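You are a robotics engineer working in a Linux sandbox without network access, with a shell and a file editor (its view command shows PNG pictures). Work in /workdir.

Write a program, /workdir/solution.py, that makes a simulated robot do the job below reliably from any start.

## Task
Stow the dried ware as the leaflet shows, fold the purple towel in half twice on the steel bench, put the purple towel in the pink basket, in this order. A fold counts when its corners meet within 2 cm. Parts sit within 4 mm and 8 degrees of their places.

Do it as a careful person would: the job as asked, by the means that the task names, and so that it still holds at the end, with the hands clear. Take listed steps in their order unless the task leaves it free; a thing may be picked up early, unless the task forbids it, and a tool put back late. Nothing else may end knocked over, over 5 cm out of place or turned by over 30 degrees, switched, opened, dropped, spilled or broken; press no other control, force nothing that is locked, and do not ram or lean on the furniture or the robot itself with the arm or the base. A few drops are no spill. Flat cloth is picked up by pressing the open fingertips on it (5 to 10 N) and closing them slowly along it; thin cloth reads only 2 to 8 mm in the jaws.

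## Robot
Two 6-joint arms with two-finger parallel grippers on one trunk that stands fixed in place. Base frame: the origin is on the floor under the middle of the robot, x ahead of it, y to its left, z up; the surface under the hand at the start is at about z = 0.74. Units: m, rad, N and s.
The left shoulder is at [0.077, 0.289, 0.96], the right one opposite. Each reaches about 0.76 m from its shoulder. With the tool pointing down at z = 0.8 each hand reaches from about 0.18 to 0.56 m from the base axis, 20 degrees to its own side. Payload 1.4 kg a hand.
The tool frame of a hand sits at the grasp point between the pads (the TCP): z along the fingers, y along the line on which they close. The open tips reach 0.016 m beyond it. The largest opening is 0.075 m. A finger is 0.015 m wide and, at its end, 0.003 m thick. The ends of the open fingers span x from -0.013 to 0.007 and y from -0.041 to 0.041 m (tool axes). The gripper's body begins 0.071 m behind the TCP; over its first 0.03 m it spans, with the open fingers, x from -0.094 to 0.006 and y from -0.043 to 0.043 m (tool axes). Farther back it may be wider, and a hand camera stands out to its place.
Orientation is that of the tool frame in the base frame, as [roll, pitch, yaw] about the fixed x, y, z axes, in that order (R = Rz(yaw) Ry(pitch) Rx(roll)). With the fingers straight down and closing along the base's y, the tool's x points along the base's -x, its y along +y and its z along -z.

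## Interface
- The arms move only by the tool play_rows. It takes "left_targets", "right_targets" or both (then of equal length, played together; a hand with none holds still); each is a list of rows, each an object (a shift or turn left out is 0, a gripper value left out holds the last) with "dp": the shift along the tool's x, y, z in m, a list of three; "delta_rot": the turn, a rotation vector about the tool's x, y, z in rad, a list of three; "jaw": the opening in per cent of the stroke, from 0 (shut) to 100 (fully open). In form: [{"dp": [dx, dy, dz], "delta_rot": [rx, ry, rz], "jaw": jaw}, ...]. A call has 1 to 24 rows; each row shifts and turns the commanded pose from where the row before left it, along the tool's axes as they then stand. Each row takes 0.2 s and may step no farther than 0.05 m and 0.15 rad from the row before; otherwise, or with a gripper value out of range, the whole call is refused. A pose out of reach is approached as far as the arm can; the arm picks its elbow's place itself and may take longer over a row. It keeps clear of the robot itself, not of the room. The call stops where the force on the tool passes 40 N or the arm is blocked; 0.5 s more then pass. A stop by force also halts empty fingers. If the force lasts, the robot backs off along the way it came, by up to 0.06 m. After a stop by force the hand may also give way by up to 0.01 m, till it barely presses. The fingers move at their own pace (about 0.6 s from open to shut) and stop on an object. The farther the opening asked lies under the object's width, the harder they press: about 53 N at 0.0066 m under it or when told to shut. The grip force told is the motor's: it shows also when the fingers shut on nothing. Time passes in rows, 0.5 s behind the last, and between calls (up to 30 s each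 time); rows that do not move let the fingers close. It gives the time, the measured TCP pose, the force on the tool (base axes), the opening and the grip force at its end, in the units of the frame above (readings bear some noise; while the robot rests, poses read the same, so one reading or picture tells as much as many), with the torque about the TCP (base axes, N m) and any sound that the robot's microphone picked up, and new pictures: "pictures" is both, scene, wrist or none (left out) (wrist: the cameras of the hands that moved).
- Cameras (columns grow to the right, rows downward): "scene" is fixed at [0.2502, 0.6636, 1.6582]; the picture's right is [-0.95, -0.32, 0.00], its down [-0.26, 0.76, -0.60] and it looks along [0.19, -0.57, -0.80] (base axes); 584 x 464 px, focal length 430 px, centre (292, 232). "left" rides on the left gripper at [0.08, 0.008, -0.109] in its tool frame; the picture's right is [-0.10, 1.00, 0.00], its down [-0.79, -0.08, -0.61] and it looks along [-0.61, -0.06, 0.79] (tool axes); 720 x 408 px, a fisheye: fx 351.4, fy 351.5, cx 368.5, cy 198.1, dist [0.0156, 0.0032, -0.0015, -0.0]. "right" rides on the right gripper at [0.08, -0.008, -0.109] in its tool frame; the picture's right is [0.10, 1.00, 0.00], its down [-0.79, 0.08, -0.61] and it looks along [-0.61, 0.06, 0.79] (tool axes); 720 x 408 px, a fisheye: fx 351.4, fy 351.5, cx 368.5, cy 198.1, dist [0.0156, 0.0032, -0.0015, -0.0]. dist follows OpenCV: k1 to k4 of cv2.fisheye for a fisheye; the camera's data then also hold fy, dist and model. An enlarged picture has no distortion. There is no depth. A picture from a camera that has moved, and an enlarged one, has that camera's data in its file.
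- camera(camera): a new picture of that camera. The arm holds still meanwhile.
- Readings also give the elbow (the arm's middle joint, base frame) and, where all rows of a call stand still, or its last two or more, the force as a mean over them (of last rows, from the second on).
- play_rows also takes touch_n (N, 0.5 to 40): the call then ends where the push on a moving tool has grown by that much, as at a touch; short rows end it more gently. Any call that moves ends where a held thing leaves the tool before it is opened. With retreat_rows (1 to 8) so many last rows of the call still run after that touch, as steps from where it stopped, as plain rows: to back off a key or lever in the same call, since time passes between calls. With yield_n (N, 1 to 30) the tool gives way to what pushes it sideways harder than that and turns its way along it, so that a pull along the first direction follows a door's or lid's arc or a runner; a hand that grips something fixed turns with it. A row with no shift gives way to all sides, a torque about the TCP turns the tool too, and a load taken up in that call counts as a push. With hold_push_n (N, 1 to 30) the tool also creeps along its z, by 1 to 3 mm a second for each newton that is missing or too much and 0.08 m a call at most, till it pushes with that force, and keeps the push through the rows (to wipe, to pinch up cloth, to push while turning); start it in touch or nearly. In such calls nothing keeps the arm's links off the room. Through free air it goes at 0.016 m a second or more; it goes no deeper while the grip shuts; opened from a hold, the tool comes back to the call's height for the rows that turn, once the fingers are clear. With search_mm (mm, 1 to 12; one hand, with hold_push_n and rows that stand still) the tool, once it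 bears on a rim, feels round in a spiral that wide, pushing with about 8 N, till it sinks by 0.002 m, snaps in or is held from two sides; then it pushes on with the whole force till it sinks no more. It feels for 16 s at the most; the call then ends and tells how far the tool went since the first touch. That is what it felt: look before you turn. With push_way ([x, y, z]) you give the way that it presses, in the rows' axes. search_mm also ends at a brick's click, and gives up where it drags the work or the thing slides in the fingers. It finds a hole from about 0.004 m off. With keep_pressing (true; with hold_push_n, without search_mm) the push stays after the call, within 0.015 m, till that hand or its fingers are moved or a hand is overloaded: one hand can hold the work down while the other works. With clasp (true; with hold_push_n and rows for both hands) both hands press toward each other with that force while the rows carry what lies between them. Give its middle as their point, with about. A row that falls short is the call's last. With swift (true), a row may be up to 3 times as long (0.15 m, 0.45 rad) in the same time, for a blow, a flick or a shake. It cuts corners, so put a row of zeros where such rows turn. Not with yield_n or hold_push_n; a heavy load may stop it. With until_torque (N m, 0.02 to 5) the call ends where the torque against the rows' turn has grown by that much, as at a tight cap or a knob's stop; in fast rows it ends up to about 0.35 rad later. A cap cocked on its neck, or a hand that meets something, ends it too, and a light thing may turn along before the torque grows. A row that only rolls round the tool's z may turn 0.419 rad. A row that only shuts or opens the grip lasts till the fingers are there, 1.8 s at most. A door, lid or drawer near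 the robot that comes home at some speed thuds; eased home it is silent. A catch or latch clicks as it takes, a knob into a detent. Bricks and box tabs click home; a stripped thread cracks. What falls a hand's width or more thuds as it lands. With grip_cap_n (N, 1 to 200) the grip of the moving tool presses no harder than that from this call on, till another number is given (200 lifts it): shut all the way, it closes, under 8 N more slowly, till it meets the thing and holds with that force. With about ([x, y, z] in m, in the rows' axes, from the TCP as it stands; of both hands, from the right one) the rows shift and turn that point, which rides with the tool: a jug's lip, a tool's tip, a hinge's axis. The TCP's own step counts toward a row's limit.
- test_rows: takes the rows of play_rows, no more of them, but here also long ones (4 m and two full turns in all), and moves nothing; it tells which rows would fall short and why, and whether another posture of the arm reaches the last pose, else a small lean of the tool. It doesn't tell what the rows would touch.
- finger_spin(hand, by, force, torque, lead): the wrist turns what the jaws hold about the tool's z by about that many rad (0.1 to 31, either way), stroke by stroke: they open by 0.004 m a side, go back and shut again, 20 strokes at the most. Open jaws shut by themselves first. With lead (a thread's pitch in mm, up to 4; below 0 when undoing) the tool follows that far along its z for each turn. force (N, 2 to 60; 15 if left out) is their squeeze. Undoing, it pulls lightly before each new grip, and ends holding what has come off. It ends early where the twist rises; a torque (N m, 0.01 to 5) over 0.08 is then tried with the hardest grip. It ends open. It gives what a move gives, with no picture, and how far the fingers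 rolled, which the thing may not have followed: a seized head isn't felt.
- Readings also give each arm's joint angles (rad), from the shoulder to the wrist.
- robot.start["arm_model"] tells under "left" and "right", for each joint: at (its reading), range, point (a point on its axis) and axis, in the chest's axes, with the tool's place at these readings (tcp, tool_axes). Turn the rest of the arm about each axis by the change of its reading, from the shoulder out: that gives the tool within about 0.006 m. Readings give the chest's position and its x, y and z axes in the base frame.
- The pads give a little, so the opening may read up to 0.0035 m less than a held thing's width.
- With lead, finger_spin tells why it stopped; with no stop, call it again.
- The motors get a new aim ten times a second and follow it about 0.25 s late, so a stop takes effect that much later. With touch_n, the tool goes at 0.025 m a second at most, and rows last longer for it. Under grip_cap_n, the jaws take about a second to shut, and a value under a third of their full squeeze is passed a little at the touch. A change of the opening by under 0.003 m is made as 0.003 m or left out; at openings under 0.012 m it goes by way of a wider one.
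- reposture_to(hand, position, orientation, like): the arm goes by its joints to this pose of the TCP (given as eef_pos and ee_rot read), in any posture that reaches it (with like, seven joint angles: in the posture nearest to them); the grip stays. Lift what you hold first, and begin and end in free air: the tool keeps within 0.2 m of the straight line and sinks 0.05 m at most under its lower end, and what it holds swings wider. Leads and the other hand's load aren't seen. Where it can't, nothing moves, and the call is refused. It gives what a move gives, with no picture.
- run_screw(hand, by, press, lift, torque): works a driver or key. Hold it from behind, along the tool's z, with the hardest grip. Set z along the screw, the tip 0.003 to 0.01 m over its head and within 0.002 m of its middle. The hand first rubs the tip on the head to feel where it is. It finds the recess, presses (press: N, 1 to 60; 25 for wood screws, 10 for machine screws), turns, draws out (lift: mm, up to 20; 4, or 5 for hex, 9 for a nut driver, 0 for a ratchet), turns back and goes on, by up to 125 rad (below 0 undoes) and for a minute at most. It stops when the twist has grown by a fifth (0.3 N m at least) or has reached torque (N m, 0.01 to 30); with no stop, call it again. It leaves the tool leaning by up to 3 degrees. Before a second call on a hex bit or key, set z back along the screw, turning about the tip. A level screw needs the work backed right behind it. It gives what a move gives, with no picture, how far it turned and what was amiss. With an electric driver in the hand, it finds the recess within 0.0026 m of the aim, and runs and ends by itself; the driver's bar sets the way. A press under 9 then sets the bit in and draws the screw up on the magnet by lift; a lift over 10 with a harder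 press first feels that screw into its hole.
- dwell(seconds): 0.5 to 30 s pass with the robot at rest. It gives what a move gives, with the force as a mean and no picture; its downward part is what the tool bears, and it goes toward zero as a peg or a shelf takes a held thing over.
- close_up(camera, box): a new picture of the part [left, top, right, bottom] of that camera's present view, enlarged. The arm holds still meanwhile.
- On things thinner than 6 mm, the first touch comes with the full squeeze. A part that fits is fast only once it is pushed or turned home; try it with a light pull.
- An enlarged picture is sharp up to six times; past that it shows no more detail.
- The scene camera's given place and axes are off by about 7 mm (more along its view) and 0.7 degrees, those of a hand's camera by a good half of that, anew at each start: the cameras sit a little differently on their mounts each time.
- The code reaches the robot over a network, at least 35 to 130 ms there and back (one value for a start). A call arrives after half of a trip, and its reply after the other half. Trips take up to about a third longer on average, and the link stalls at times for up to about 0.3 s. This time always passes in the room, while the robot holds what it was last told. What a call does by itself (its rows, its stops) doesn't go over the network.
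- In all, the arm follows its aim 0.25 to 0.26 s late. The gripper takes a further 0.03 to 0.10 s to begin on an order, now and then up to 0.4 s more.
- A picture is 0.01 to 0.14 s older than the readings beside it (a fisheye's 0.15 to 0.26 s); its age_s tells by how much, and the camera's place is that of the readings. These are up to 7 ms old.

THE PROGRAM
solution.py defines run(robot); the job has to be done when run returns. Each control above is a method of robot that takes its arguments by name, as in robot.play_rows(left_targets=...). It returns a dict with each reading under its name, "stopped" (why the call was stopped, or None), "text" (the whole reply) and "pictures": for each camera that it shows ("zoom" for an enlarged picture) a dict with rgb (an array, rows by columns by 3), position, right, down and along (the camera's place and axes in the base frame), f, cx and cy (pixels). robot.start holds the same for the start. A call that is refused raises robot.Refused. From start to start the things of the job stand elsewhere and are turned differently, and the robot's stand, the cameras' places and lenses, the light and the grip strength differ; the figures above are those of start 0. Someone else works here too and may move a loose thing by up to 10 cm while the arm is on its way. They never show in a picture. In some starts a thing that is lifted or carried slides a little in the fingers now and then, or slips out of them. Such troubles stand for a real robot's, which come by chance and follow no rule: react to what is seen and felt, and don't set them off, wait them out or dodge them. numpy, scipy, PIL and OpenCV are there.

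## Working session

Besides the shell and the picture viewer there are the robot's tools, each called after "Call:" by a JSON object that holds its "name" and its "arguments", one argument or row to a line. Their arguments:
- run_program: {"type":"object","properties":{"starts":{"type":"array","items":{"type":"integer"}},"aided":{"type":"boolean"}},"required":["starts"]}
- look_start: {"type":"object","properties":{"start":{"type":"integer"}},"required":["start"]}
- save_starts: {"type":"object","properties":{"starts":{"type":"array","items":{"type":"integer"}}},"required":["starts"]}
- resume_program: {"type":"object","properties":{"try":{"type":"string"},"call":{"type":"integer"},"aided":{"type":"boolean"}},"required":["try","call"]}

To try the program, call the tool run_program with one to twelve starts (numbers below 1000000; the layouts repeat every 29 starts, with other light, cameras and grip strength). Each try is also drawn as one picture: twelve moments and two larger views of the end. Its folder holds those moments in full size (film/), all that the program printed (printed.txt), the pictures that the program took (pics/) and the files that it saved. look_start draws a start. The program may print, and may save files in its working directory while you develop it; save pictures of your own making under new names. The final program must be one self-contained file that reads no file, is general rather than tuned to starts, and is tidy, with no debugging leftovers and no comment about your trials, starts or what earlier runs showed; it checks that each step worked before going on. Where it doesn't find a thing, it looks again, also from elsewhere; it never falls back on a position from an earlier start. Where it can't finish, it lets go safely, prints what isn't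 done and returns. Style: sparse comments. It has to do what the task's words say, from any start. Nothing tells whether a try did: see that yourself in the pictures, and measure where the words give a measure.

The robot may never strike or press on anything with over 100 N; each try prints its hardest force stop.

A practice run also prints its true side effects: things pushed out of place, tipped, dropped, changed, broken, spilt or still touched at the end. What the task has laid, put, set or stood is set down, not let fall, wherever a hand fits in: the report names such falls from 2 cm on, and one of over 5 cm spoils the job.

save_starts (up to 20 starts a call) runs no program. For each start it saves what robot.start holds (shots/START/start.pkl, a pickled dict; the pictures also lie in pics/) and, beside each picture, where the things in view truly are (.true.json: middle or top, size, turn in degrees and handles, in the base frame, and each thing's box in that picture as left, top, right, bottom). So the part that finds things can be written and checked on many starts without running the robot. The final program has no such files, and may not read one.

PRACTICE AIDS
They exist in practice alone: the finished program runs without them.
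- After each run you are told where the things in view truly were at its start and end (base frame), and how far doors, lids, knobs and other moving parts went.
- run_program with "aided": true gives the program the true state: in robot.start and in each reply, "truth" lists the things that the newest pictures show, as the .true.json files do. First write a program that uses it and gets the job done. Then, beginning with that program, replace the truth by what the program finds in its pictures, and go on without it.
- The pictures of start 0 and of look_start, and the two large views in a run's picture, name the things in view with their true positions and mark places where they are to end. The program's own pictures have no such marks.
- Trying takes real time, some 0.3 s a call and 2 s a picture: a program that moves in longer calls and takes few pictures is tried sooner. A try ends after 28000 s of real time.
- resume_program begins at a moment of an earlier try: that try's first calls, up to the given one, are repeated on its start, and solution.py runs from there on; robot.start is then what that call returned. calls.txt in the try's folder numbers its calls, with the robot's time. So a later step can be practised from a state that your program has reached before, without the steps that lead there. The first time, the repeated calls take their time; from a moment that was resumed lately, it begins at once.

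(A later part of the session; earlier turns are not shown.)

```bash
cd /workdir; cat src/g_towel.py
```

```text
CORNER_GAP, LAYER = 0.035, 0.0013
HANG, BASKET, BASKET_RIM, BASKET_FLOOR = 0.295, 0.2, BENCH + 0.032, BENCH + 0.004


def tips(p, R):
    """The hand's pose that has the lower edge of the fingertips at p."""
    return p - R @ vec(np.clip(-0.025 * R[2, 0], -0.004, 0.004), 0, TIP), R


def box_round(view, p, size):
    corner = np.clip(view.project(p) - size / 2, 0, view.size - size).astype(int)
    return [*corner.tolist(), *(corner + size).tolist()]


def rolled(roll, facing=-90):
    """Tool axes: the fingers, one over the other, point toward facing and a little to its left."""
    return about(UP, facing + 90) @ about(AHEAD, -roll) @ tool(0, 18)


def trunk_gap(p, R):
    return hand_points(p, R, 0.03)[1][:, 0].min() - 0.185


def awkward(arm, p, R):
    """How ill a place of the fingertips suits an arm: above 3 it cannot be taken."""
    pose = tips(p, R)
    spare = arm.spare(*pose)
    return max(0, 0.3 - spare) + 9 * (spare < 0.08) - 150 * min(0, trunk_gap(*pose))


class Pinch:
    """A pinch across the hem, by a corner; the hem runs along, the side edge inward."""

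    def __init__(self, arm, corner, inward, along, swing, lean):
        along = unit(along + np.cross(inward, UP) * np.sign(np.cross(inward, UP) @ along))
        inward = unit(inward - along * (inward @ along))
        self.arm, self.swing, self.lean = arm, swing, lean
        self.p, self.R = at(corner, BENCH + 0.002) + 0.0125 * inward + TUNE['margin'] * along, tool(bearing(along) + swing, lean)
        # Where on the cloth the inner finger takes hold.
        inner = self.p - corner + about(UP, swing) @ inward * CORNER_GAP / 2
        self.depth, self.margin = inner @ inward, inner @ along
        self.cost = awkward(arm, self.p, self.R) + (swing / 35) ** 2 + abs(lean - 12) / 50


class Hem:
    """Two neighbouring corners; the left hand is for the first."""

    def __init__(self, shape, first, second):
        self.shape, self.corners = shape, (first, second)
        self.middle, chord = (first.p + second.p) / 2, first.p - second.p
        self.yaw = wrap(bearing(chord) - 90)
        length = (second.index - first.index) % len(shape.outline) * Shape.CELL
        self.doubt = (first.doubt + second.doubt + abs(length - SIDE) / 0.03 + abs(self.yaw) / 150
                      + 9 * (not 0.15 < np.linalg.norm(chord) < SIDE + 0.012))

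    def pinches(self, arms, middle=None, spin=0.0, leans=(12, 2, 22)):
        """The best pinch for each hand, as the hem lies or after a slide."""
        R, middle = about(UP, spin), self.middle if middle is None else middle
        return [min((Pinch(arm, middle + R @ (c.p - self.middle), *(R @ e for e in (c.back, c.forth)[::arm.sign]), swing, lean)
                     for swing in range(-20, 21, 10) for lean in leans), key=lambda pinch: pinch.cost)
                for arm, c in zip(arms, self.corners)]


class Cloth(Job):
    """Looking at cloth, and pinching, carrying and sliding it."""

    def __init__(self, room):
        super().__init__(room)
        self.rim = max(tray.p[1] for tray in room.all_of(TRAY)) - 0.155
        self.far, self.lane = min(room.stand.p[0] - 0.125, TUNE.get('far', 0.48)), self.rim + TUNE['over'] + 0.008 - SIDE / 2
        self.last_seen = at(np.median(room.cloth, axis=0) if len(room.cloth) else (self.far - 0.15, self.lane), BENCH)

    def overlook(self, place):
        """Both hands look at a place, from its two sides."""
        paths = {}
        for arm in self.body.arms:
            p = vec(np.clip(place[0] + 0.04, 0.3, self.far - 0.03), np.clip(place[1], -0.3, 0.15) + 0.2 * arm.sign, 0.96)
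            paths[arm] = [arm.leaned(at(arm.p, max(arm.p[2], 0.9)), arm.R), arm.leaned(p, tool(-45 * arm.sign), 0.1)]
        self.body.move({arm: path[:1] for arm, path in paths.items()})
        self.body.move({arm: path[1:] for arm, path in paths.items()}, jaw=0, rest=3)
        return [self.room.look(arm) for arm in self.body.arms]

    def see(self):
        """The towel's whole outline."""
        sweep = [vec(x, self.lane + y, BENCH) for y in (0, 0.25, -0.25) for x in (0.3, self.far)]
        for place in [self.last_seen, *sweep]:
            views = []
            with suppress(Again):
                for _ in range(3):
                    views += self.overlook(place)
                    shape = Shape(views, place)
                    if shape.sure.mean() > 0.97:
                        self.last_seen = shape.middle
                        keep('see', self, views, shape)
                        self.views = views
                        return shape
                    place = shape.outline[~shape.sure].mean(0)
        raise GiveUp("the towel was not found")

    def corner_near(self, views, p, within, above=0.0):
        corner = min(Shape(views, p, z=BENCH + 0.003 + above).corners(), key=lambda c: dist(c.p, p) + 0.005 * c.doubt, default=None)
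        keep('corner', self, views, Shape(views, p))
        if corner is None or dist(corner.p, p) > within:
            raise Again("a corner is not where it should be")
        return corner

    def hover(self, places, gap):
        """places: {arm: (fingertips' place, axes)}. Brings the open hands near them, and looks."""
        poses = {arm: tips(p + 0.03 * UP - 0.04 * R[:, 2], R) for arm, (p, R) in places.items()}
        self.body.move({arm: [(at(p, 0.86), R), (p, R)] for arm, (p, R) in poses.items()}, jaw=gap, rest=3)
        return [self.room.look(arm) for arm in places]

    def press(self, places, thick, push):
        """Sets the open fingertips on the cloth; gives the options that keep them pressed."""
        body, poses = self.body, {arm: tips(p + (0.012 + thick) * UP, R) for arm, (p, R) in places.items()}
        body.move({arm: [pose] for arm, pose in poses.items()}, step=0.02, rest=1)
        for arm, pose in poses.items():
            body.trim(arm, *pose, 0.0015, 1)
        body.move({arm: [(arm.goal()[0] - (0.012 + 0.7 * thick) * UP, None)] for arm in poses}, step=0.005)
        options = {"hold_push_n": push, "push_way": unit(sum(-R[2] for _, R in places.values())).tolist()}
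        body.play({arm: [{}] * 4 for arm in poses}, **options)
        return options

    def pinch(self, places, thick=0.0, push=6, drift=0 * UP):
        """Presses, and closes the fingers slowly along the cloth; the hand follows by drift per metre of gap."""
        options = self.press(places, thick, push)
        for _ in range(4):
            gap = max(arm.gap for arm in places)
            with suppress(Again):
                self.body.grip(list(places), 0, int(gap / 0.004) + 1, drift * gap, **options)
                break
        tlog('pinched', self.body.reply, self.room)

    def slide_jaws(self, arm, gap, still, **options):
        """Brings the jaws to a gap; the finger that lies toward still keeps its place."""
        side = arm.R[:, 1] * np.sign(arm.R[:, 1] @ still)
        for _ in range(3):
            with suppress(Again):
                change = arm.gap - gap
                return self.body.grip([arm], gap, int(abs(change) / 0.004) + 1, side * change / 2, **options)

    def clamp(self, corner, inset, layers):
        """The left hand takes all layers flat between its fingers, where they stand out over the tray's rim.
        Gives the place of the fingertips on the cloth."""
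        body, arm, P = self.body, self.body.left, TUNE
        here, wide = vec(corner[0] - inset, self.rim, BENCH), 0.04 + 0.005 * layers

        def pose(out, z, gap=wide, roll=P['roll']):
            """By the place of the lower fingertip."""
            return here + vec(0, out, z) - rolled(roll) @ vec(0.002, gap / 2 + 0.002, TIP), rolled(roll)

        self.park(body.right)
        self.travel(arm, *pose(0.055, 0.03), 0.88, jaw=wide, rest=3)
        view = self.room.look(arm)
        rel('before', here, self, AHEAD, ASIDE, 'ABCD')
        P.get('zoom') and tipzoom(self.room, arm, 400)
        # The other hand presses the towel down beside the rim, which levers its end up.
        helper, spot = body.right, (here + vec(0, -P['hy'], 0.002), tool(75, 40))
        self.travel(helper, *tips(spot[0] + 0.05 * UP, spot[1]), 0.88, jaw=P['hgap'], rest=3)
        self.room.look(helper)
        self.press({helper: spot}, 0.002 * layers, P['hpush'])
        rel('levered', here, self, AHEAD, ASIDE, 'ABCD'); log('   REL helper', ((helper.p + TIP * helper.R[:, 2] - here) * 1e3).round(1))
        P.get('zoom') and tipzoom(self.room, arm, 400)
        body.go(arm, *pose(0.04, P['z']), step=0.01, rest=1)
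        body.trim(arm, *pose(0.04, P['z']), 0.001, 2)
        f0 = arm.force
        body.go(arm, *pose(P['out'], P['z']), step=0.005, rest=1)
        body.trim(arm, *pose(P['out'], P['z']), 0.002, 1)
        log('   REL in', ((arm.p - pose(0, 0)[0]) * 1e3).round(1), arm.force - f0)
        rel('under', here, self, AHEAD, ASIDE, 'ABCD')
        P.get('zoom') and tipzoom(self.room, arm, 400)
        body.shift(helper, 0.03 * UP - 0.03 * helper.R[:, 2], step=0.015)
        self.park(helper)
        body.go(arm, *pose(P['out'], P['z2']), step=0.003)
        stages = np.linspace((P['out'], P['z2'], wide, P['roll']), (P['out2'], P['z2'], 0, P['roll2']), 13)[1:]
        with suppress(Again):
            body.play({arm: [arm.row_to(arm.chain.pose(arm.solve(*pose(*stage))[0]), stage[2]) for stage in stages] + [{}]})
        rel('shut', here, self, AHEAD, ASIDE, 'ABCD'); log('   REL gap %.1f' % (1e3 * arm.gap), ((arm.p + TIP * arm.R[:, 2] - here) * 1e3).round(1))
        P.get('zoom') and tipzoom(self.room, arm, 400)
        if arm.gap < (layers - 0.4) * LAYER:
            self.slip_off(arm, ASIDE)
            raise Again("not all layers are in the fingers")
        return arm.p + TIP * arm.R[:, 2]

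    def slip_off(self, arm, way):
        """Opens, and draws the lower finger out from under the cloth."""
        self.slide_jaws(arm, 0.028, -UP)
        self.body.shift(arm, 0.02 * way + 0.002 * UP, step=0.005)
        self.body.shift(arm, 0.04 * UP - 0.04 * arm.R[:, 2], step=0.014)

    def held_at(self, arm, p, R):
        """The pose with the fingertips at p, leaned no more than reach and trunk need."""
        poses = (tips(p, about(ASIDE, tilt) @ R) for tilt in range(0, 41, 4))
        pose = next((pose for pose in poses if trunk_gap(*pose) > 0), tips(p, R))
        for _ in range(2):
            pose = tips(p, arm.leaned(*pose, 0.07)[1])
        return pose

    def carry(self, paths, exact=False, **options):
        """paths: {arm: [(fingertips' place, axes), ...]}."""
        paths = {arm: [self.held_at(arm, *pose) for pose in path] for arm, path in paths.items()}
        self.body.move(paths, **{"step": 0.02, "jaw": 0, "rest": 1, **options})
        if exact: tlog('  carried', self.body.reply, self.room)
        if min(arm.gap for arm in paths) < 0.0008:
            raise Again("the towel is not in the fingers")
        for arm in paths if exact else ():
            self.body.trim(arm, *paths[arm][-1], 0.002, 1)

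    def let_go(self, arms, gap, by, sweep=0 * UP):
        """Opens while the hands shift, so that the held edge has room to fall, and lifts them."""
        self.body.grip(arms, gap, 8, by)
        tlog('  opened', self.body.reply, self.room)
        self.body.move({arm: [(arm.goal()[0] + sweep + 0.003 * UP, None), (arm.goal()[0] + sweep + 0.05 * UP, None)]
                        for arm in arms}, step=0.01)

    def slide(self, start, end, spin):
        """Presses the open fingertips on the towel, and moves and turns it on the bench."""
        start, end = at(start, BENCH + 0.003), at(end, BENCH + 0.003)
        cost, arm, facing, lean = min(
            ((awkward(arm, start, tool(facing, lean)) + awkward(arm, end, tool(facing + spin, lean)) + lean / 100, arm, facing, lean)
             for arm in self.body.arms for facing in range(-135, 136, 15) for lean in (0, 12, 24)), key=lambda way: way[0])
        log('slide', start, end, spin, cost, arm.side, facing, lean)
        if cost > 3:
            raise Again("the towel is out of reach")
        self.park(self.other(arm))
        self.travel(arm, *tips(start + 0.07 * UP, tool(facing, lean)), jaw=OPEN)
        options = self.press({arm: (start, tool(facing, lean))}, 0.0, 5)
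        tlog('  pressed', self.body.reply, self.room)
        goal = arm.p + tips(end, tool(facing + spin, lean))[0] - tips(start, tool(facing, lean))[0]
        for _ in range(2):
            if dist(goal, arm.p) > 0.0015:
                self.body.go(arm, arm.goal()[0] + at(goal - arm.p, 0), tool(facing + spin, lean), step=0.008, angle=0.06, rest=2, **options)
            log('   slid', ((arm.p - goal) * 1e3).round(1)[:2])
        self.body.shift(arm, 0.07 * UP, step=0.015)
        self.last_seen = end


class Folding(Cloth):
    """Spreads and folds the towel, and puts it in the basket."""

    def hem_of(self, shape):
        corners = [c for c in shape.corners() if c.doubt < 1.5]
        hem = min((Hem(shape, a, b) for a, b in product(corners, corners) if a is not b), key=lambda h: h.doubt, default=None)
        log('   hems', sorted(round(float(Hem(shape, a, b).doubt), 2) for a, b in product(corners, corners) if a is not b)[:3])
        return hem if hem and hem.doubt < 4 else None

    def arrange(self, hem):
        """Slides the towel to where both hands can take its hem."""
        places = [(vec(x, self.lane + y, BENCH), spin) for x in (0.3, 0.32) for y in (-0.03, 0, 0.03)
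                  for spin in np.arange(-30, 31, 10) - hem.yaw]
        middle, spin = min(places, key=lambda o: sum(p.cost for p in hem.pinches(self.body.arms, *o, (12,)))
                           + 2 * dist(o[0], hem.middle) + abs(o[1]) / 200)
        end = middle + about(UP, spin) @ (hem.shape.middle - hem.middle)
        self.slide(hem.shape.middle, end, np.clip(spin, -90, 90))

    def lay_out(self, pinches):
        """Hangs the towel by its hem and lays half of it down, its left edge over the rim; gives the two corners that lie."""
        hang = lambda: {p.arm: (vec(self.far, self.lane + (SIDE / 2 - p.margin - 0.001) * p.arm.sign, BENCH + HANG),
                                tool(-90 * p.arm.sign + np.clip(p.swing, -10, 10), 15)) for p in pinches}
        self.carry({p.arm: [(p.p + 0.01 * UP, p.R), (p.p + 0.03 * UP, p.R)] for p in pinches}, step=0.01)
        self.carry({p.arm: [(p.p + vec(0.03, 0, 0.07), p.R), (at((p.p + top) / 2, 0.93), blend((top, p.R), (top, R), 0.5)[1])]
                    for p, (top, R) in zip(pinches, hang().values())}, step=0.025, rest=0)
        for attempt in range(4):
            self.carry({arm: [(top - 0.04 * AHEAD, R), (top, R)] for arm, (top, R) in hang().items()}, step=0.025, rest=5)
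            self.carry({arm: [(at(top, BENCH + 0.006) + vec(-0.252 * np.sin(t), 0, 0.25 * np.cos(t)), R)
                              for t in np.radians([8, 22, 36, 50, 64])] for arm, (top, R) in hang().items()}, rest=3)
            with suppress(Again):
                a, b = (self.corner_near([self.room.snap(arm)], vec(self.far - 0.06, self.lane + SIDE / 2 * arm.sign, BENCH), 0.06,
                                         0.003 * (arm.sign > 0)) for arm in hang())
                short = self.rim + TUNE['over'] - a.p[1]
                log('   far', a.p, b.p, round(a.doubt, 2), round(b.doubt, 2), 'len %.0f short %.0f' % (dist(a.p, b.p) * 1e3, short * 1e3))
                rel('far', vec(0, self.rim, 0), self, AHEAD, ASIDE, 'AB')
                flat = abs(dist(a.p, b.p) - SIDE) < 0.012 and max(a.doubt, b.doubt) < 1.3
                if flat and abs(short) < 0.009:
                    return a.p, b.p
                self.lane += 0.8 * (short if flat else self.rim + TUNE['over'] - SIDE + 0.003 - b.p[1])
        raise Again("the towel does not lie flat")

    def first_fold(self, hem):
        arms, pinches = self.body.arms, hem.pinches(self.body.arms)
        log('   pinches', [(p.swing, p.lean, round(float(p.cost), 2)) for p in pinches])
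        if max(p.cost for p in pinches) > 0.8:
            return self.arrange(hem)
        views = self.hover({p.arm: (p.p, p.R) for p in pinches}, CORNER_GAP)
        for view, corner in zip(views, hem.corners):
            seen = self.corner_near([view], corner.p, 0.012).p
            log('   hover', ((seen - corner.p) * 1e3).round(1))
            corner.p = (corner.p + seen) / 2
        pinches = hem.pinches(arms)
        self.pinch({p.arm: (p.p, p.R) for p in pinches})
        if max(arm.gap for arm in arms) > 3 * LAYER:
            raise Again("too much cloth is in the fingers")
        self.fold_over(pinches, self.lay_out(pinches))

    def fold_over(self, pinches, ends):
        arms, P = self.body.arms, TUNE
        side = unit(ends[0] - ends[1])
        way, paths = np.cross(side, UP), {}
        for p, end in zip(pinches, ends):
            left = p.arm.sign > 0
            end = at(end, BENCH + 0.014 + P['z1'] * left) - (p.depth + P['x1'][left]) * way + (P['y1'] - p.margin * p.arm.sign) * side
            paths[p.arm] = [(end + x * 1e-3 * way + z * 1e-3 * UP, about(side, -P['tip'] * t) @ p.arm.R) for x, z, t in P['arc']]
        self.carry(paths)
        log('   tipped', [round(float(np.degrees(np.arcsin(arm.R[:, 2] @ way)))) for arm in arms]); tlog('  carried', self.body.reply, self.room)
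        P.get('zoom') and [self.room.robot.close_up(camera=arm.side, box=[160, 0, 560, 400]) for arm in arms]
        # The inner fingers pin the cloth while the hem unfolds.
        options = self.press({arm: (path[-1][0] - 0.012 * UP, path[-1][1]) for arm, path in paths.items()}, 0.002, 4)
        tlog('  pressed', self.body.reply, self.room)
        self.body.grip(arms, 0.045, 10, 0.021 * way, **options)
        self.body.play({arm: [{}] * 2 for arm in arms}, **options)
        tlog('  opened', self.body.reply, self.room)
        self.body.move({arm: [(arm.goal()[0] + 0.05 * UP, None)] for arm in arms}, step=0.01)
        self.last_seen = (ends[0] + ends[1]) / 2 - SIDE / 4 * way

    def end_corner(self, views, z):
        """The far corner of the towel's left end."""
        shape = Shape(views, vec(self.far - 0.13, self.rim, BENCH), z=BENCH + z)
        keep('end', self, views, shape)
        corner = max(shape.corners(), key=lambda c: c.p @ (0.5, 1, 0), default=None)
        if corner is None or corner.doubt > 2:
            raise Again("the towel's end is not seen")
        log('   REL end', ((corner.p - (0, self.rim, 0)) * 1e3).round(1)[:2], 'doubt %.2f' % corner.doubt)
        rel('true', vec(0, self.rim, 0), self, AHEAD, ASIDE, 'ABCD')
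        return corner.p

    def left_edge(self, x):
        """A point of the towel's left edge, seen from straight over the rim so that its height does not mislead."""
        arm = self.body.left
        self.travel(arm, vec(x - 0.02, self.rim + 0.008, 0.9), tool(), jaw=OPEN, rest=3)
        views = [self.room.look(arm)]
        shape = Shape(views, vec(x, self.rim, BENCH), z=BENCH + 0.012)
        keep('edge', self, views, shape)
        near = shape.outline[(abs(shape.outline[:, 0] - x) < 0.012) & shape.sure]
        if not len(near):
            raise Again("the towel's end is not seen")
        edge = near[near[:, 1] > near[:, 1].max() - 0.006].mean(0)
        log('   REL edge %.1f' % ((edge[1] - self.rim) * 1e3))
        return edge

    def clampable(self, shape, inset, least, most):
        """The left end's corner and edge, if it stands out over the rim by the right amount; else slides it so."""
        corner = self.end_corner(self.views, 0.012)
        edge = self.left_edge(corner[0] - inset)
        _, axes, (long, _) = shape.box()
        spin, overhang = -wrap(2 * bearing(axes[:, 0]) - 180) / 2 * (long > 0.2), edge[1] - self.rim
        if least < overhang < most and abs(spin) < 5:
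            return corner, edge
        short = (least + most) / 2 - overhang
        short += np.sign(short) * TUNE['more']
        self.slide(shape.middle, edge + short * ASIDE + about(UP, spin) @ (shape.middle - edge), spin)

    def second_fold(self, corner, edge):
        """The left hand hangs the strip by its left end, lays the other end over the rim, and folds it back."""
        arm, P = self.body.left, TUNE
        held = self.clamp(corner, P['al'], 2)
        here, depth = vec(held[0], self.rim, BENCH), edge[1] - held[1]
        log('   REL depth %.1f' % (depth * 1e3))
        path = lambda origin, *stages: {arm: [(origin + vec(0, y, z), rolled(roll)) for y, z, roll in stages]}
        self.carry(path(here, (-0.005, 0.05, 50), (-0.03, 0.15, 40), (-0.03, HANG, 30)), rest=0)
        self.carry(path(here, (0.085, HANG, 30)), step=0.015, rest=6)
        rel('hung', here, self, AHEAD, ASIDE, 'ABCD')
        self.carry(path(here, (0.05, 0.255, 28), (-0.015, 0.225, 26), (-0.075, 0.19, 24), (-0.125, 0.14, 22),
                        (P['rest'] + depth - 0.227, 0.1, 20)), True, step=0.015)
        rel('laid', here, self, AHEAD, ASIDE, 'ABCD')
        self.carry(path(here, (-0.1, 0.115, 25), (-0.05, 0.1, 35)), step=0.014, rest=3)
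        target = self.end_corner([self.room.snap(arm)], 0.008)
        end = at(target, BENCH + P['ze']) + vec(held[0] - corner[0] + P['dx'], -0.5 * depth - P['short'], 0)
        self.carry(path(end, (-0.03, 0.05, 50), (0, 0.022, 55), (0, 0, 55)), True, step=0.012)
        rel('tips', arm.p + TIP * arm.R[:, 2], self, AHEAD, ASIDE, 'ABCD')
        P.get('zoom') and tipzoom(self.room, arm, 400)
        self.slip_off(arm, ASIDE)
        self.last_seen = end - SIDE / 4 * ASIDE

    def folds_in(self, shape):
        """How often the outline says that the towel is folded in half."""
        _, _, (long, short) = shape.box()
        log('   box', shape.box()[0], round(bearing(shape.box()[1][:, 0])), '%.0f %.0f' % (long * 1e3, short * 1e3), 'fill %.3f' % (shape.area / long / short))
        if shape.area < 0.83 * long * short:
            return 0
        return 1 if abs(long - SIDE) < 0.015 and abs(short - 0.142) < 0.012 else 2 if long < 0.17 and short > 0.11 else 0

    def find_basket(self):
        """The basket's middle, and the heading of its sides."""
        arm = self.body.left
        for x, y in product((0.03, -0.15), (0.22, 0.05, 0.35)):
            place, views = self.room.stand.point(x, y, BASKET_RIM - BENCH), []
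            with suppress(Again):
                for aside in (0, 15, -15):
                    views += filter(None, [self.view_of(arm, place, aside, 0.4)])
                    shape = Shape(views, place, pink, BASKET_RIM)
                    place, axes, sides = shape.box()
                    keep('basket', self, views, shape)
                    log('   basket', place, bearing(axes[:, 0]), sides, shape.sure.mean())
                    if shape.sure.mean() > 0.8 and sides[1] > 0.18:
                        # The near wall's outside widens the outline; the far rim is true.
                        facing = (bearing(axes[:, 0]) + 45) % 90 - 45
                        return place + heading(facing) * (((shape.outline - place) @ heading(facing)).max() - BASKET / 2), facing
        raise GiveUp("the basket was not found")

    def stow(self, corner, basket, facing):
        """Takes the folded towel by its open end, and lays it in the basket with the spine trailing."""
        arm, P, way = self.body.left, TUNE, heading(facing)
        log('CYC before', own(self, -90))
        held = self.clamp(corner, P['al3'], 4)
        self.carry({arm: [(held + vec(0, y, z), rolled(52)) for y, z in ((-0.01, 0.04), (-0.04, 0.11), (-0.04, 0.17))]}, step=0.015, rest=0)
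        log('CYC up    ', own(self, -90))
        origin = at(basket + (SIDE / 4 - P['al3']) * np.cross(UP, way), BASKET_FLOOR)
        path = lambda *stages: {arm: [(origin + x * way + z * UP, rolled(roll, facing)) for x, z, roll in stages]}
        self.carry(path((-0.2, 0.185, 50), (0.05, 0.185, 50)), step=0.025, angle=0.09, rest=4)
        self.carry(path((0.05, 0.135, 50), (0.03, 0.1, 50), (-0.005, 0.055, 46), (-0.033, 0.022, 42), (-0.04, 0.011, 42)), True, step=0.01)
        rel('down', basket, self, way, np.cross(UP, way), 'ABCD')
        P.get('zoom') and tipzoom(self.room, arm, 400)
        self.slip_off(arm, -0.8 * way)
        rel('left', basket, self, way, np.cross(UP, way), 'ABCD')
        log('CYC after ', own(self, facing))
        self.last_seen = basket

    def put_down(self):
        """After a mishap: lowers what is in the fingers, and lets go."""
        arms = [arm for arm in self.body.arms if 0.0008 < arm.gap < 0.015]
        for arm in self.body.arms:
            arm.aim = arm.read_pose()
        if arms:
            with suppress(Again):
                self.carry({arm: [(vec(max(arm.p[0] - 0.7 * (arm.p[2] - BENCH), 0.26), arm.p[1], BENCH + 0.012), arm.R)] for arm in arms})
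        with suppress(Again):
            self.let_go([arm for arm in self.body.arms if arm.p[2] < 0.9] or self.body.arms, 0.04, 0.003 * UP)

    def run(self):
        for _ in range(TUNE.get('tries', 14)):
            shape = self.see()
            folds = self.folds_in(shape)
            try:
                if folds == 2:
                    if end := self.clampable(shape, TUNE['al3'], *TUNE['o3']):
                        return self.stow(end[0], *self.find_basket())
                elif folds == 1:
                    if end := self.clampable(shape, TUNE['al'], *TUNE['o2']):
                        self.second_fold(*end)
                elif hem := self.hem_of(shape):
                    self.first_fold(hem)
                else:
                    break
            except Again as why:
                log('   AGAIN', why)
                self.put_down()
        raise GiveUp("the towel could not be folded")
```

```bash
cd /workdir; cat src/a_core.py src/b_arm.py src/h_main.py
```

```text
"""Stows the ware on its stand, folds the towel twice and puts it in the basket."""
from contextlib import suppress
from itertools import product

import cv2
import numpy as np
from scipy import ndimage
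from scipy.optimize import least_squares
from scipy.spatial.transform import Rotation

BENCH = 0.74
TIP = 0.016
OPEN = 0.075
BOWLS, LADLES = 6, 3
UP = np.array([0.0, 0.0, 1.0])


class GiveUp(Exception):
    """A step cannot be finished."""


    """An attempt went wrong; it may work after a new look."""


def vec(*a):
    return np.array(a, float)


def at(p, z):
    return vec(p[0], p[1], z)


def unit(v):
    v = np.asarray(v, float)
    return v / (np.linalg.norm(v, axis=-1, keepdims=True) + 1e-12)


def dist(a, b):
    return float(np.hypot(a[0] - b[0], a[1] - b[1]))


def heading(deg):
    return vec(np.cos(np.radians(deg)), np.sin(np.radians(deg)), 0)


def bearing(v):
    return float(np.degrees(np.arctan2(v[1], v[0])))


def wrap(deg):
    return (deg + 180) % 360 - 180


def turn(v):
    return cv2.Rodrigues(np.asarray(v, float).reshape(3, 1))[0]


def turn_of(R):
    return Rotation.from_matrix(R).as_rotvec()


def about(axis, deg):
    return turn(unit(axis) * np.radians(deg))


def tool(az=0.0, tilt=0.0, roll=0.0):
    """Tool axes: fingers leaning by tilt from straight down toward az, then rolled."""
    return about(UP, az) @ about((0, 1, 0), -tilt) @ about(UP, roll) @ np.diag([-1.0, 1.0, -1.0])


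class Chain:
    """An arm's geometry; angles are the six real joints."""

    AXIS_AT = np.array([[0.06, 0, 0], [0.08, 0, 0], [0.08, 0, 0.264],
                        [0.325, 0, 0.324], [0.399, 0, 0.324], [0.434, 0, 0.324]])
    TCP_AT = vec(0.5653, 0, 0.28)
    TCP_AXES = np.array([[0, 0, 1.0], [0, 1, 0], [-1, 0, 0]])
    ZERO = vec(0, 0, np.pi / 2, 0, np.pi / 2, 0)
    MASSES = ((1.3, vec(0.08, 0, 0.13)), (0.9, vec(0.2, 0, 0.315)), (0.45, vec(0.38, 0, 0.35)),
              (0.4, vec(0.42, 0, 0.325)), (0.7, vec(0.49, 0, 0.31)))

    def __init__(self, side, start):
        self.sign = s = 1 if side == "left" else -1
        self.origin = np.round(start["chest position"], 3) + vec(0, 0.3 * s, 0)
        self.axes = np.array([[0, 0, -s], [0, 1, 0], [0, 1, 0], [0, 1, 0], [0, 0, s], [-s, 0, 0]], float)
        self.range = np.delete(np.array(start["arm_model"][side]["range"]), 2, axis=0)

    def frames(self, q):
        R, t, out = np.eye(3), self.origin, []
        for point, axis, angle in zip(self.AXIS_AT, self.axes, q - self.ZERO):
            r = turn(axis * angle)
            t, R = t + R @ (point - r @ point), R @ r
            out.append((t, R))
        return out

    def pose(self, q):
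        t, R = self.frames(q)[-1]
        return t + R @ self.TCP_AT, R @ self.TCP_AXES

    def load(self, q, burden=0.0):
        """Torque of the arm's weight and a mass in its hand at each joint."""
        frames, torque = self.frames(q), np.zeros(6)
        mass, moment = burden, burden * (frames[5][0] + frames[5][1] @ self.TCP_AT)
        for i in range(5, 0, -1):
            (t, R), (m, centre) = frames[i], self.MASSES[i - 1]
            mass, moment = mass + m, moment + m * (t + R @ centre)
            lever, axis = moment - mass * (t + R @ self.AXIS_AT[i]), R @ self.axes[i]
            torque[i] = 9.81 * (axis[1] * lever[0] - axis[0] * lever[1])
        return torque

    def solve(self, p, R):
        """Joint angles for a pose, and how far (rad) the elbow is from straight; below 0: out of reach."""
        w = p - 0.1663 * R[:, 2] - 0.044 * R[:, 0] - self.origin - self.AXIS_AT[0]
        az = np.arctan2(w[1], w[0])
        out, side = vec(np.cos(az), np.sin(az), 0), vec(-np.sin(az), np.cos(az), 0)
        z = R[:, 2]
        yaw, pitch = np.arcsin(np.clip(z @ side, -1, 1)), np.arctan2(-z[2], z @ out)
        r, h = w @ out - 0.074 * np.cos(pitch) - 0.02, w[2] + 0.074 * np.sin(pitch)
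        a, b, d = 0.264, 0.2522, np.hypot(r, h)
        shoulder = np.pi / 2 - np.arctan2(h, r) - np.arccos(np.clip((a * a + d * d - b * b) / (2 * a * d), -1, 1))
        elbow = np.pi + 0.2402 - np.arccos(np.clip((a * a + b * b - d * d) / (2 * a * b), -1, 1))
        x0 = -(out * np.sin(pitch) + UP * np.cos(pitch))
        roll = np.arctan2(R[:, 0] @ np.cross(z, x0), R[:, 0] @ x0)
        q = vec(-self.sign * az, shoulder, elbow, pitch - shoulder - elbow + np.pi / 2,
                np.pi / 2 + self.sign * yaw, -self.sign * roll)
        return q, 12 * (a + b - d)


class Camera:
    """A picture with the place and axes (right, down, along) it was taken from."""

    def __init__(self, data, p=None, R=None):
        self.data, self.rgb = data, data["rgb"]
        self.p = np.array(data["position"], float) if p is None else p
        if R is None:
            u, _, v = np.linalg.svd(np.c_[data["right"], data["down"], data["along"]])
            R = u @ v
        self.R = R
        self.f = vec(data["f"], data.get("fy", data["f"]))
        self.centre = vec(data["cx"], data["cy"])
        self.dist = data.get("dist")
        self.size = vec(*self.rgb.shape[1::-1])

    def _bend(self, t):
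        k, t2 = self.dist, t * t
        return t * (1 + t2 * (k[0] + t2 * (k[1] + t2 * (k[2] + t2 * k[3]))))

    def project(self, points):
        d = (np.asarray(points, float) - self.p) @ self.R
        if self.dist is None:
            return self.centre + self.f * d[..., :2] / np.maximum(d[..., 2:], 1e-4)
        r = np.hypot(d[..., :1], d[..., 1:2]) + 1e-12
        return self.centre + self.f * d[..., :2] / r * self._bend(np.arctan2(r, d[..., 2:]))

    def rays(self, pixels):
        m = (np.asarray(pixels, float) - self.centre) / self.f
        if self.dist is None:
            return unit(np.concatenate([m, np.ones_like(m[..., :1])], -1)) @ self.R.T
        t = r = np.hypot(m[..., :1], m[..., 1:]) + 1e-12
        for _ in range(6):
            t = t + r - self._bend(t)
        return np.concatenate([m / r * np.sin(t), np.cos(t)], -1) @ self.R.T

    def on_level(self, pixels, z):
        d = self.rays(pixels)
        return self.p + d * ((z - self.p[2]) / np.minimum(d[..., 2:], -1e-3))

    def sees(self, pixels, margin=3):
        return np.all((pixels > margin) & (pixels < self.size - margin), axis=-1)


def sample(image, pixels):
    flat = np.asarray(pixels, np.float32).reshape(-1, 2)
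    grid = np.r_[flat, np.zeros((-len(flat) % 512 or 512, 2), np.float32)].reshape(-1, 512, 2) - 0.5
    out = cv2.remap(image, grid[..., 0], grid[..., 1], cv2.INTER_LINEAR, borderMode=cv2.BORDER_REPLICATE)
    return out.reshape((-1,) + image.shape[2:])[:len(flat)].reshape(np.shape(pixels)[:-1] + image.shape[2:])


class Arm:
    """One arm. All poses given to it and read from it are true ones, by its calibration."""

    # Joint offsets, shift and lean of the foot, shift and turn of the camera on its mount, sag per N m.
    MEAN = np.radians(np.r_[0, -0.4, np.zeros(8), -0.7, np.zeros(6), 0.075, 0.14, 0.45])
    SPREAD = np.r_[[0.01, 0.017, 0.017, 0.05, 0.04, 0.06], [0.015] * 3, [0.005] * 2, [0.004] * 3, [0.005] * 3,
                   np.radians([0.03, 0.06, 0.2])]

    def __init__(self, robot, side):
        self.robot, self.side = robot, side
        self.chain = Chain(side, robot.start)
        self.sign = self.chain.sign
        self.foot = self.chain.origin + Chain.AXIS_AT[0]
        self.x, self.mean, self.spread = self.MEAN.copy(), self.MEAN, self.SPREAD
        self.slack = np.zeros(6)
        self.burden = 0.0
        self.reply = robot.start
        self.aim = self.read_pose()
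        cam = Camera(robot.start["pictures"][side])
        self.mount = self.aim[1].T @ (cam.p - self.aim[0]), self.aim[1].T @ cam.R

    def read_pose(self):
        return (np.array(self.reply[self.side + "_eef_pos"], float),
                Rotation.from_euler("xyz", self.reply[self.side + "_ee_rot"]).as_matrix())

    @property
    def q(self):
        return np.delete(np.array(self.reply[self.side + "_joint angles"], float), 2)

    @property
    def gap(self):
        return self.reply[self.side + "_finger_gap"]

    @property
    def force(self):
        return np.array(self.reply[self.side + "_force"], float)

    @property
    def pose(self):
        return self.true_pose(self.q)

    @property
    def p(self):
        return self.pose[0]

    @property
    def R(self):
        return self.pose[1]

    def bent(self, load, slack):
        return self.x[:6] + np.r_[0, self.x[17:20], 0, 0] * load + slack

    def lean(self):
        return turn(np.r_[self.x[9:11], 0])

    def placed(self, p, R):
        """From the chain's frame to the room."""
        lean = self.lean()
        return self.foot + self.x[6:9] + (p - self.foot) @ lean.T, lean @ R

    def true_pose(self, q):
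        return self.placed(*self.chain.pose(q + self.bent(self.chain.load(q, self.burden), self.slack)))

    def camera_in_hand(self):
        return self.mount[0] + self.x[11:14], turn(self.x[14:17]) @ self.mount[1]

    def solve(self, p, R):
        """Motor angles for a true pose, and the room (rad) left to the limits."""
        lean = self.lean()
        q, stretch = self.chain.solve(self.foot + (p - self.foot - self.x[6:9]) @ lean, lean.T @ R)
        q = q - self.bent(self.chain.load(q, self.burden), self.slack)
        return q, min((q - self.chain.range[:, 0]).min(), (self.chain.range[:, 1] - q).min(), stretch)

    def spare(self, p, R):
        return self.solve(p, R)[1]

    def goal(self):
        """The true pose that the present command stands for."""
        return self.true_pose(self.chain.solve(*self.aim)[0])

    def azimuth(self, p):
        return bearing(np.asarray(p, float)[:2] - self.foot[:2])

    def leaned(self, p, R, spare=0.03):
        """The pose, leaned outward no more than its reach needs."""
        axis = np.cross(heading(self.azimuth(p)), UP)
        for lean in range(0, 50, 2):
            if self.spare(p, about(axis, lean) @ R) > spare:
                return p, about(axis, lean) @ R
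        raise Again(f"the {self.side} hand cannot reach {np.round(p, 3)}")

    def midway(self, a, b):
        """The pose halfway between two, turned the way round that the wrist can go."""
        return (a[0] + b[0]) / 2, self.true_pose((self.solve(*a)[0] + self.solve(*b)[0]) / 2)[1]

    def row_to(self, aim, jaw=None):
        (p0, R0), (p1, R1) = self.aim, aim
        self.aim = aim
        row = {"dp": (R0.T @ (p1 - p0)).tolist(), "delta_rot": turn_of(R0.T @ R1).tolist()}
        if jaw is not None:
            row["jaw"] = float(np.clip(jaw / OPEN * 100, 0, 100))
        return row


def steps_between(a, b, step, angle):
    return max(1, int(np.ceil(max(np.linalg.norm(b[0] - a[0]) / step,
                                  np.linalg.norm(turn_of(a[1].T @ b[1])) / angle) - 1e-6)))


def blend(a, b, t):
    return a[0] + (b[0] - a[0]) * t, a[1] @ turn(turn_of(a[1].T @ b[1]) * t)


class Robot:
    """Both arms; plays paths of true poses."""

    def __init__(self, robot):
        self.robot = robot
        self.left, self.right = self.arms = Arm(robot, "left"), Arm(robot, "right")
        self.reply = robot.start

    def take(self, reply):
        self.reply = self.left.reply = self.right.reply = reply
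        return reply

    def play(self, rows, **options):
        """rows: {arm: list}. Tells whether it ended at a touch that was asked for; other stops raise Again."""
        count = len(next(iter(rows.values())))
        size = int(np.ceil(count / np.ceil(count / 24)))
        for i in range(0, count, size):
            try:
                reply = self.take(self.robot.play_rows(
                    **{arm.side + "_targets": r[i:i + size] for arm, r in rows.items()}, **options))
                stopped = reply["stopped"] or ("out of reach" if "hand out of reach" in reply["text"] else None)
            except self.robot.Refused as why:
                stopped = f"refused: {why}"
            if stopped:
                for arm in rows:
                    arm.aim = arm.read_pose()
                if "as much as was asked" in stopped:
                    return True
                raise Again(stopped)
        for arm in rows:
            if "hold_push_n" in options or np.linalg.norm(arm.read_pose()[0] - arm.aim[0]) > 0.02:
                arm.aim = arm.read_pose()
        return False

    def aims(self, paths, step, angle):
        """Commands along paths {arm: [(p, R), ...]} of equal length; R None keeps the axes."""
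        now, aims = {arm: arm.goal() for arm in paths}, []
        for legs in zip(*paths.values()):
            to = {arm: (np.asarray(p, float), now[arm][1] if R is None else R) for arm, (p, R) in zip(paths, legs)}
            stages = [to]
            if any(np.linalg.norm(turn_of(now[arm][1].T @ to[arm][1])) > 1.6 for arm in paths):
                stages = [{arm: arm.midway(now[arm], to[arm]) for arm in paths}, to]
            for to in stages:
                n = max(steps_between(now[arm], to[arm], step, angle) for arm in paths)
                aims += [{arm: arm.chain.pose(arm.solve(*arm.leaned(*blend(now[arm], to[arm], (i + 1) / n)))[0])
                          for arm in paths} for i in range(n)]
                now = to
        return aims

    def can(self, paths):
        """Whether the arms can follow these paths without meeting the trunk or each other."""
        kept = {arm: arm.aim for arm in paths}
        try:
            aims = self.aims(paths, 0.035, 0.12)
            aims = aims[::-1][::int(np.ceil(len(aims) / 24))][::-1]
            rows = {arm.side + "_targets": [arm.row_to(aim[arm]) for aim in aims] for arm in paths}
            return "fall short" not in self.robot.test_rows(**rows)["text"]
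        except (Again, self.robot.Refused):
            return False
        finally:
            for arm in paths:
                arm.aim = kept[arm]

    def move(self, paths, step=0.035, angle=0.12, jaw=None, rest=0, **options):
        rows = {arm: [] for arm in paths}
        for aims in self.aims(paths, step, angle):
            n = max(steps_between(arm.aim, aim, 0.049, 0.147) for arm, aim in aims.items())
            for arm, aim in aims.items():
                rows[arm] += [arm.row_to(blend(arm.aim, aim, 1 / (n - i)), jaw) for i in range(n)]
        for arm in paths:
            rows[arm] += [{}] * rest
        return self.play(rows, **options)

    def go(self, arm, p, R=None, **options):
        return self.move({arm: [(p, R)]}, **options)

    def shift(self, arm, by, **options):
        return self.go(arm, arm.goal()[0] + by, **options)

    def trim(self, arm, p, R, within=0.001, tries=3):
        """Corrects the command till the soft joints have brought the hand to a pose."""
        for _ in range(tries):
            (at_p, at_R), (aim_p, aim_R) = arm.pose, arm.goal()
            if np.linalg.norm(p - at_p) < within and np.linalg.norm(turn_of(R @ at_R.T)) < 0.02:
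                break
            self.go(arm, aim_p + p - at_p, R @ at_R.T @ aim_R, step=0.01, rest=1)

    def grip(self, arms, gap, rows=1, by=0 * UP, **options):
        """Brings the jaws to a gap, in so many even rows, while the hands shift by a little."""
        return self.play({arm: [arm.row_to((arm.aim[0] + arm.aim[1] @ arm.R.T @ by / rows, arm.aim[1]), g)
                                for g in np.linspace(arm.gap, gap, rows + 1)[1:]] for arm in arms}, **options)

    def dwell(self, seconds=0.5):
        return self.take(self.robot.dwell(seconds=seconds))


STEPS = (("stacking the basins and bowls", Stacking), ("hanging the ladles", Hanging),
         ("folding the towel and putting it in the basket", Folding))


def surveyed(body):
    for swing in (0, 12, -12):
        with suppress(Again):
            room = Room(body)
            room.survey(swing)
            return room
    raise GiveUp("the stand and the ware were not found")


def clear_hands(room):
    job = Job(room)
    for arm in sorted(room.body.arms, key=lambda arm: arm.p[2]):
        if arm.p[2] < 0.86:
            job.withdraw(arm)
        with suppress(Again):
            job.park(arm, jaw=OPEN)


def run(robot):
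    body, room, steps = Robot(robot), None, list(STEPS)
    try:
        room = surveyed(body)
        while steps:
            steps[0][1](room).run()
            steps.pop(0)
        print("Done: the ware is stowed, and the towel lies folded in the basket.")
    except (GiveUp, Again) as why:
        print(f"Stopped, because {why}. Not done: {'; '.join(name for name, _ in steps)}.")
    if room:
        clear_hands(room)
```

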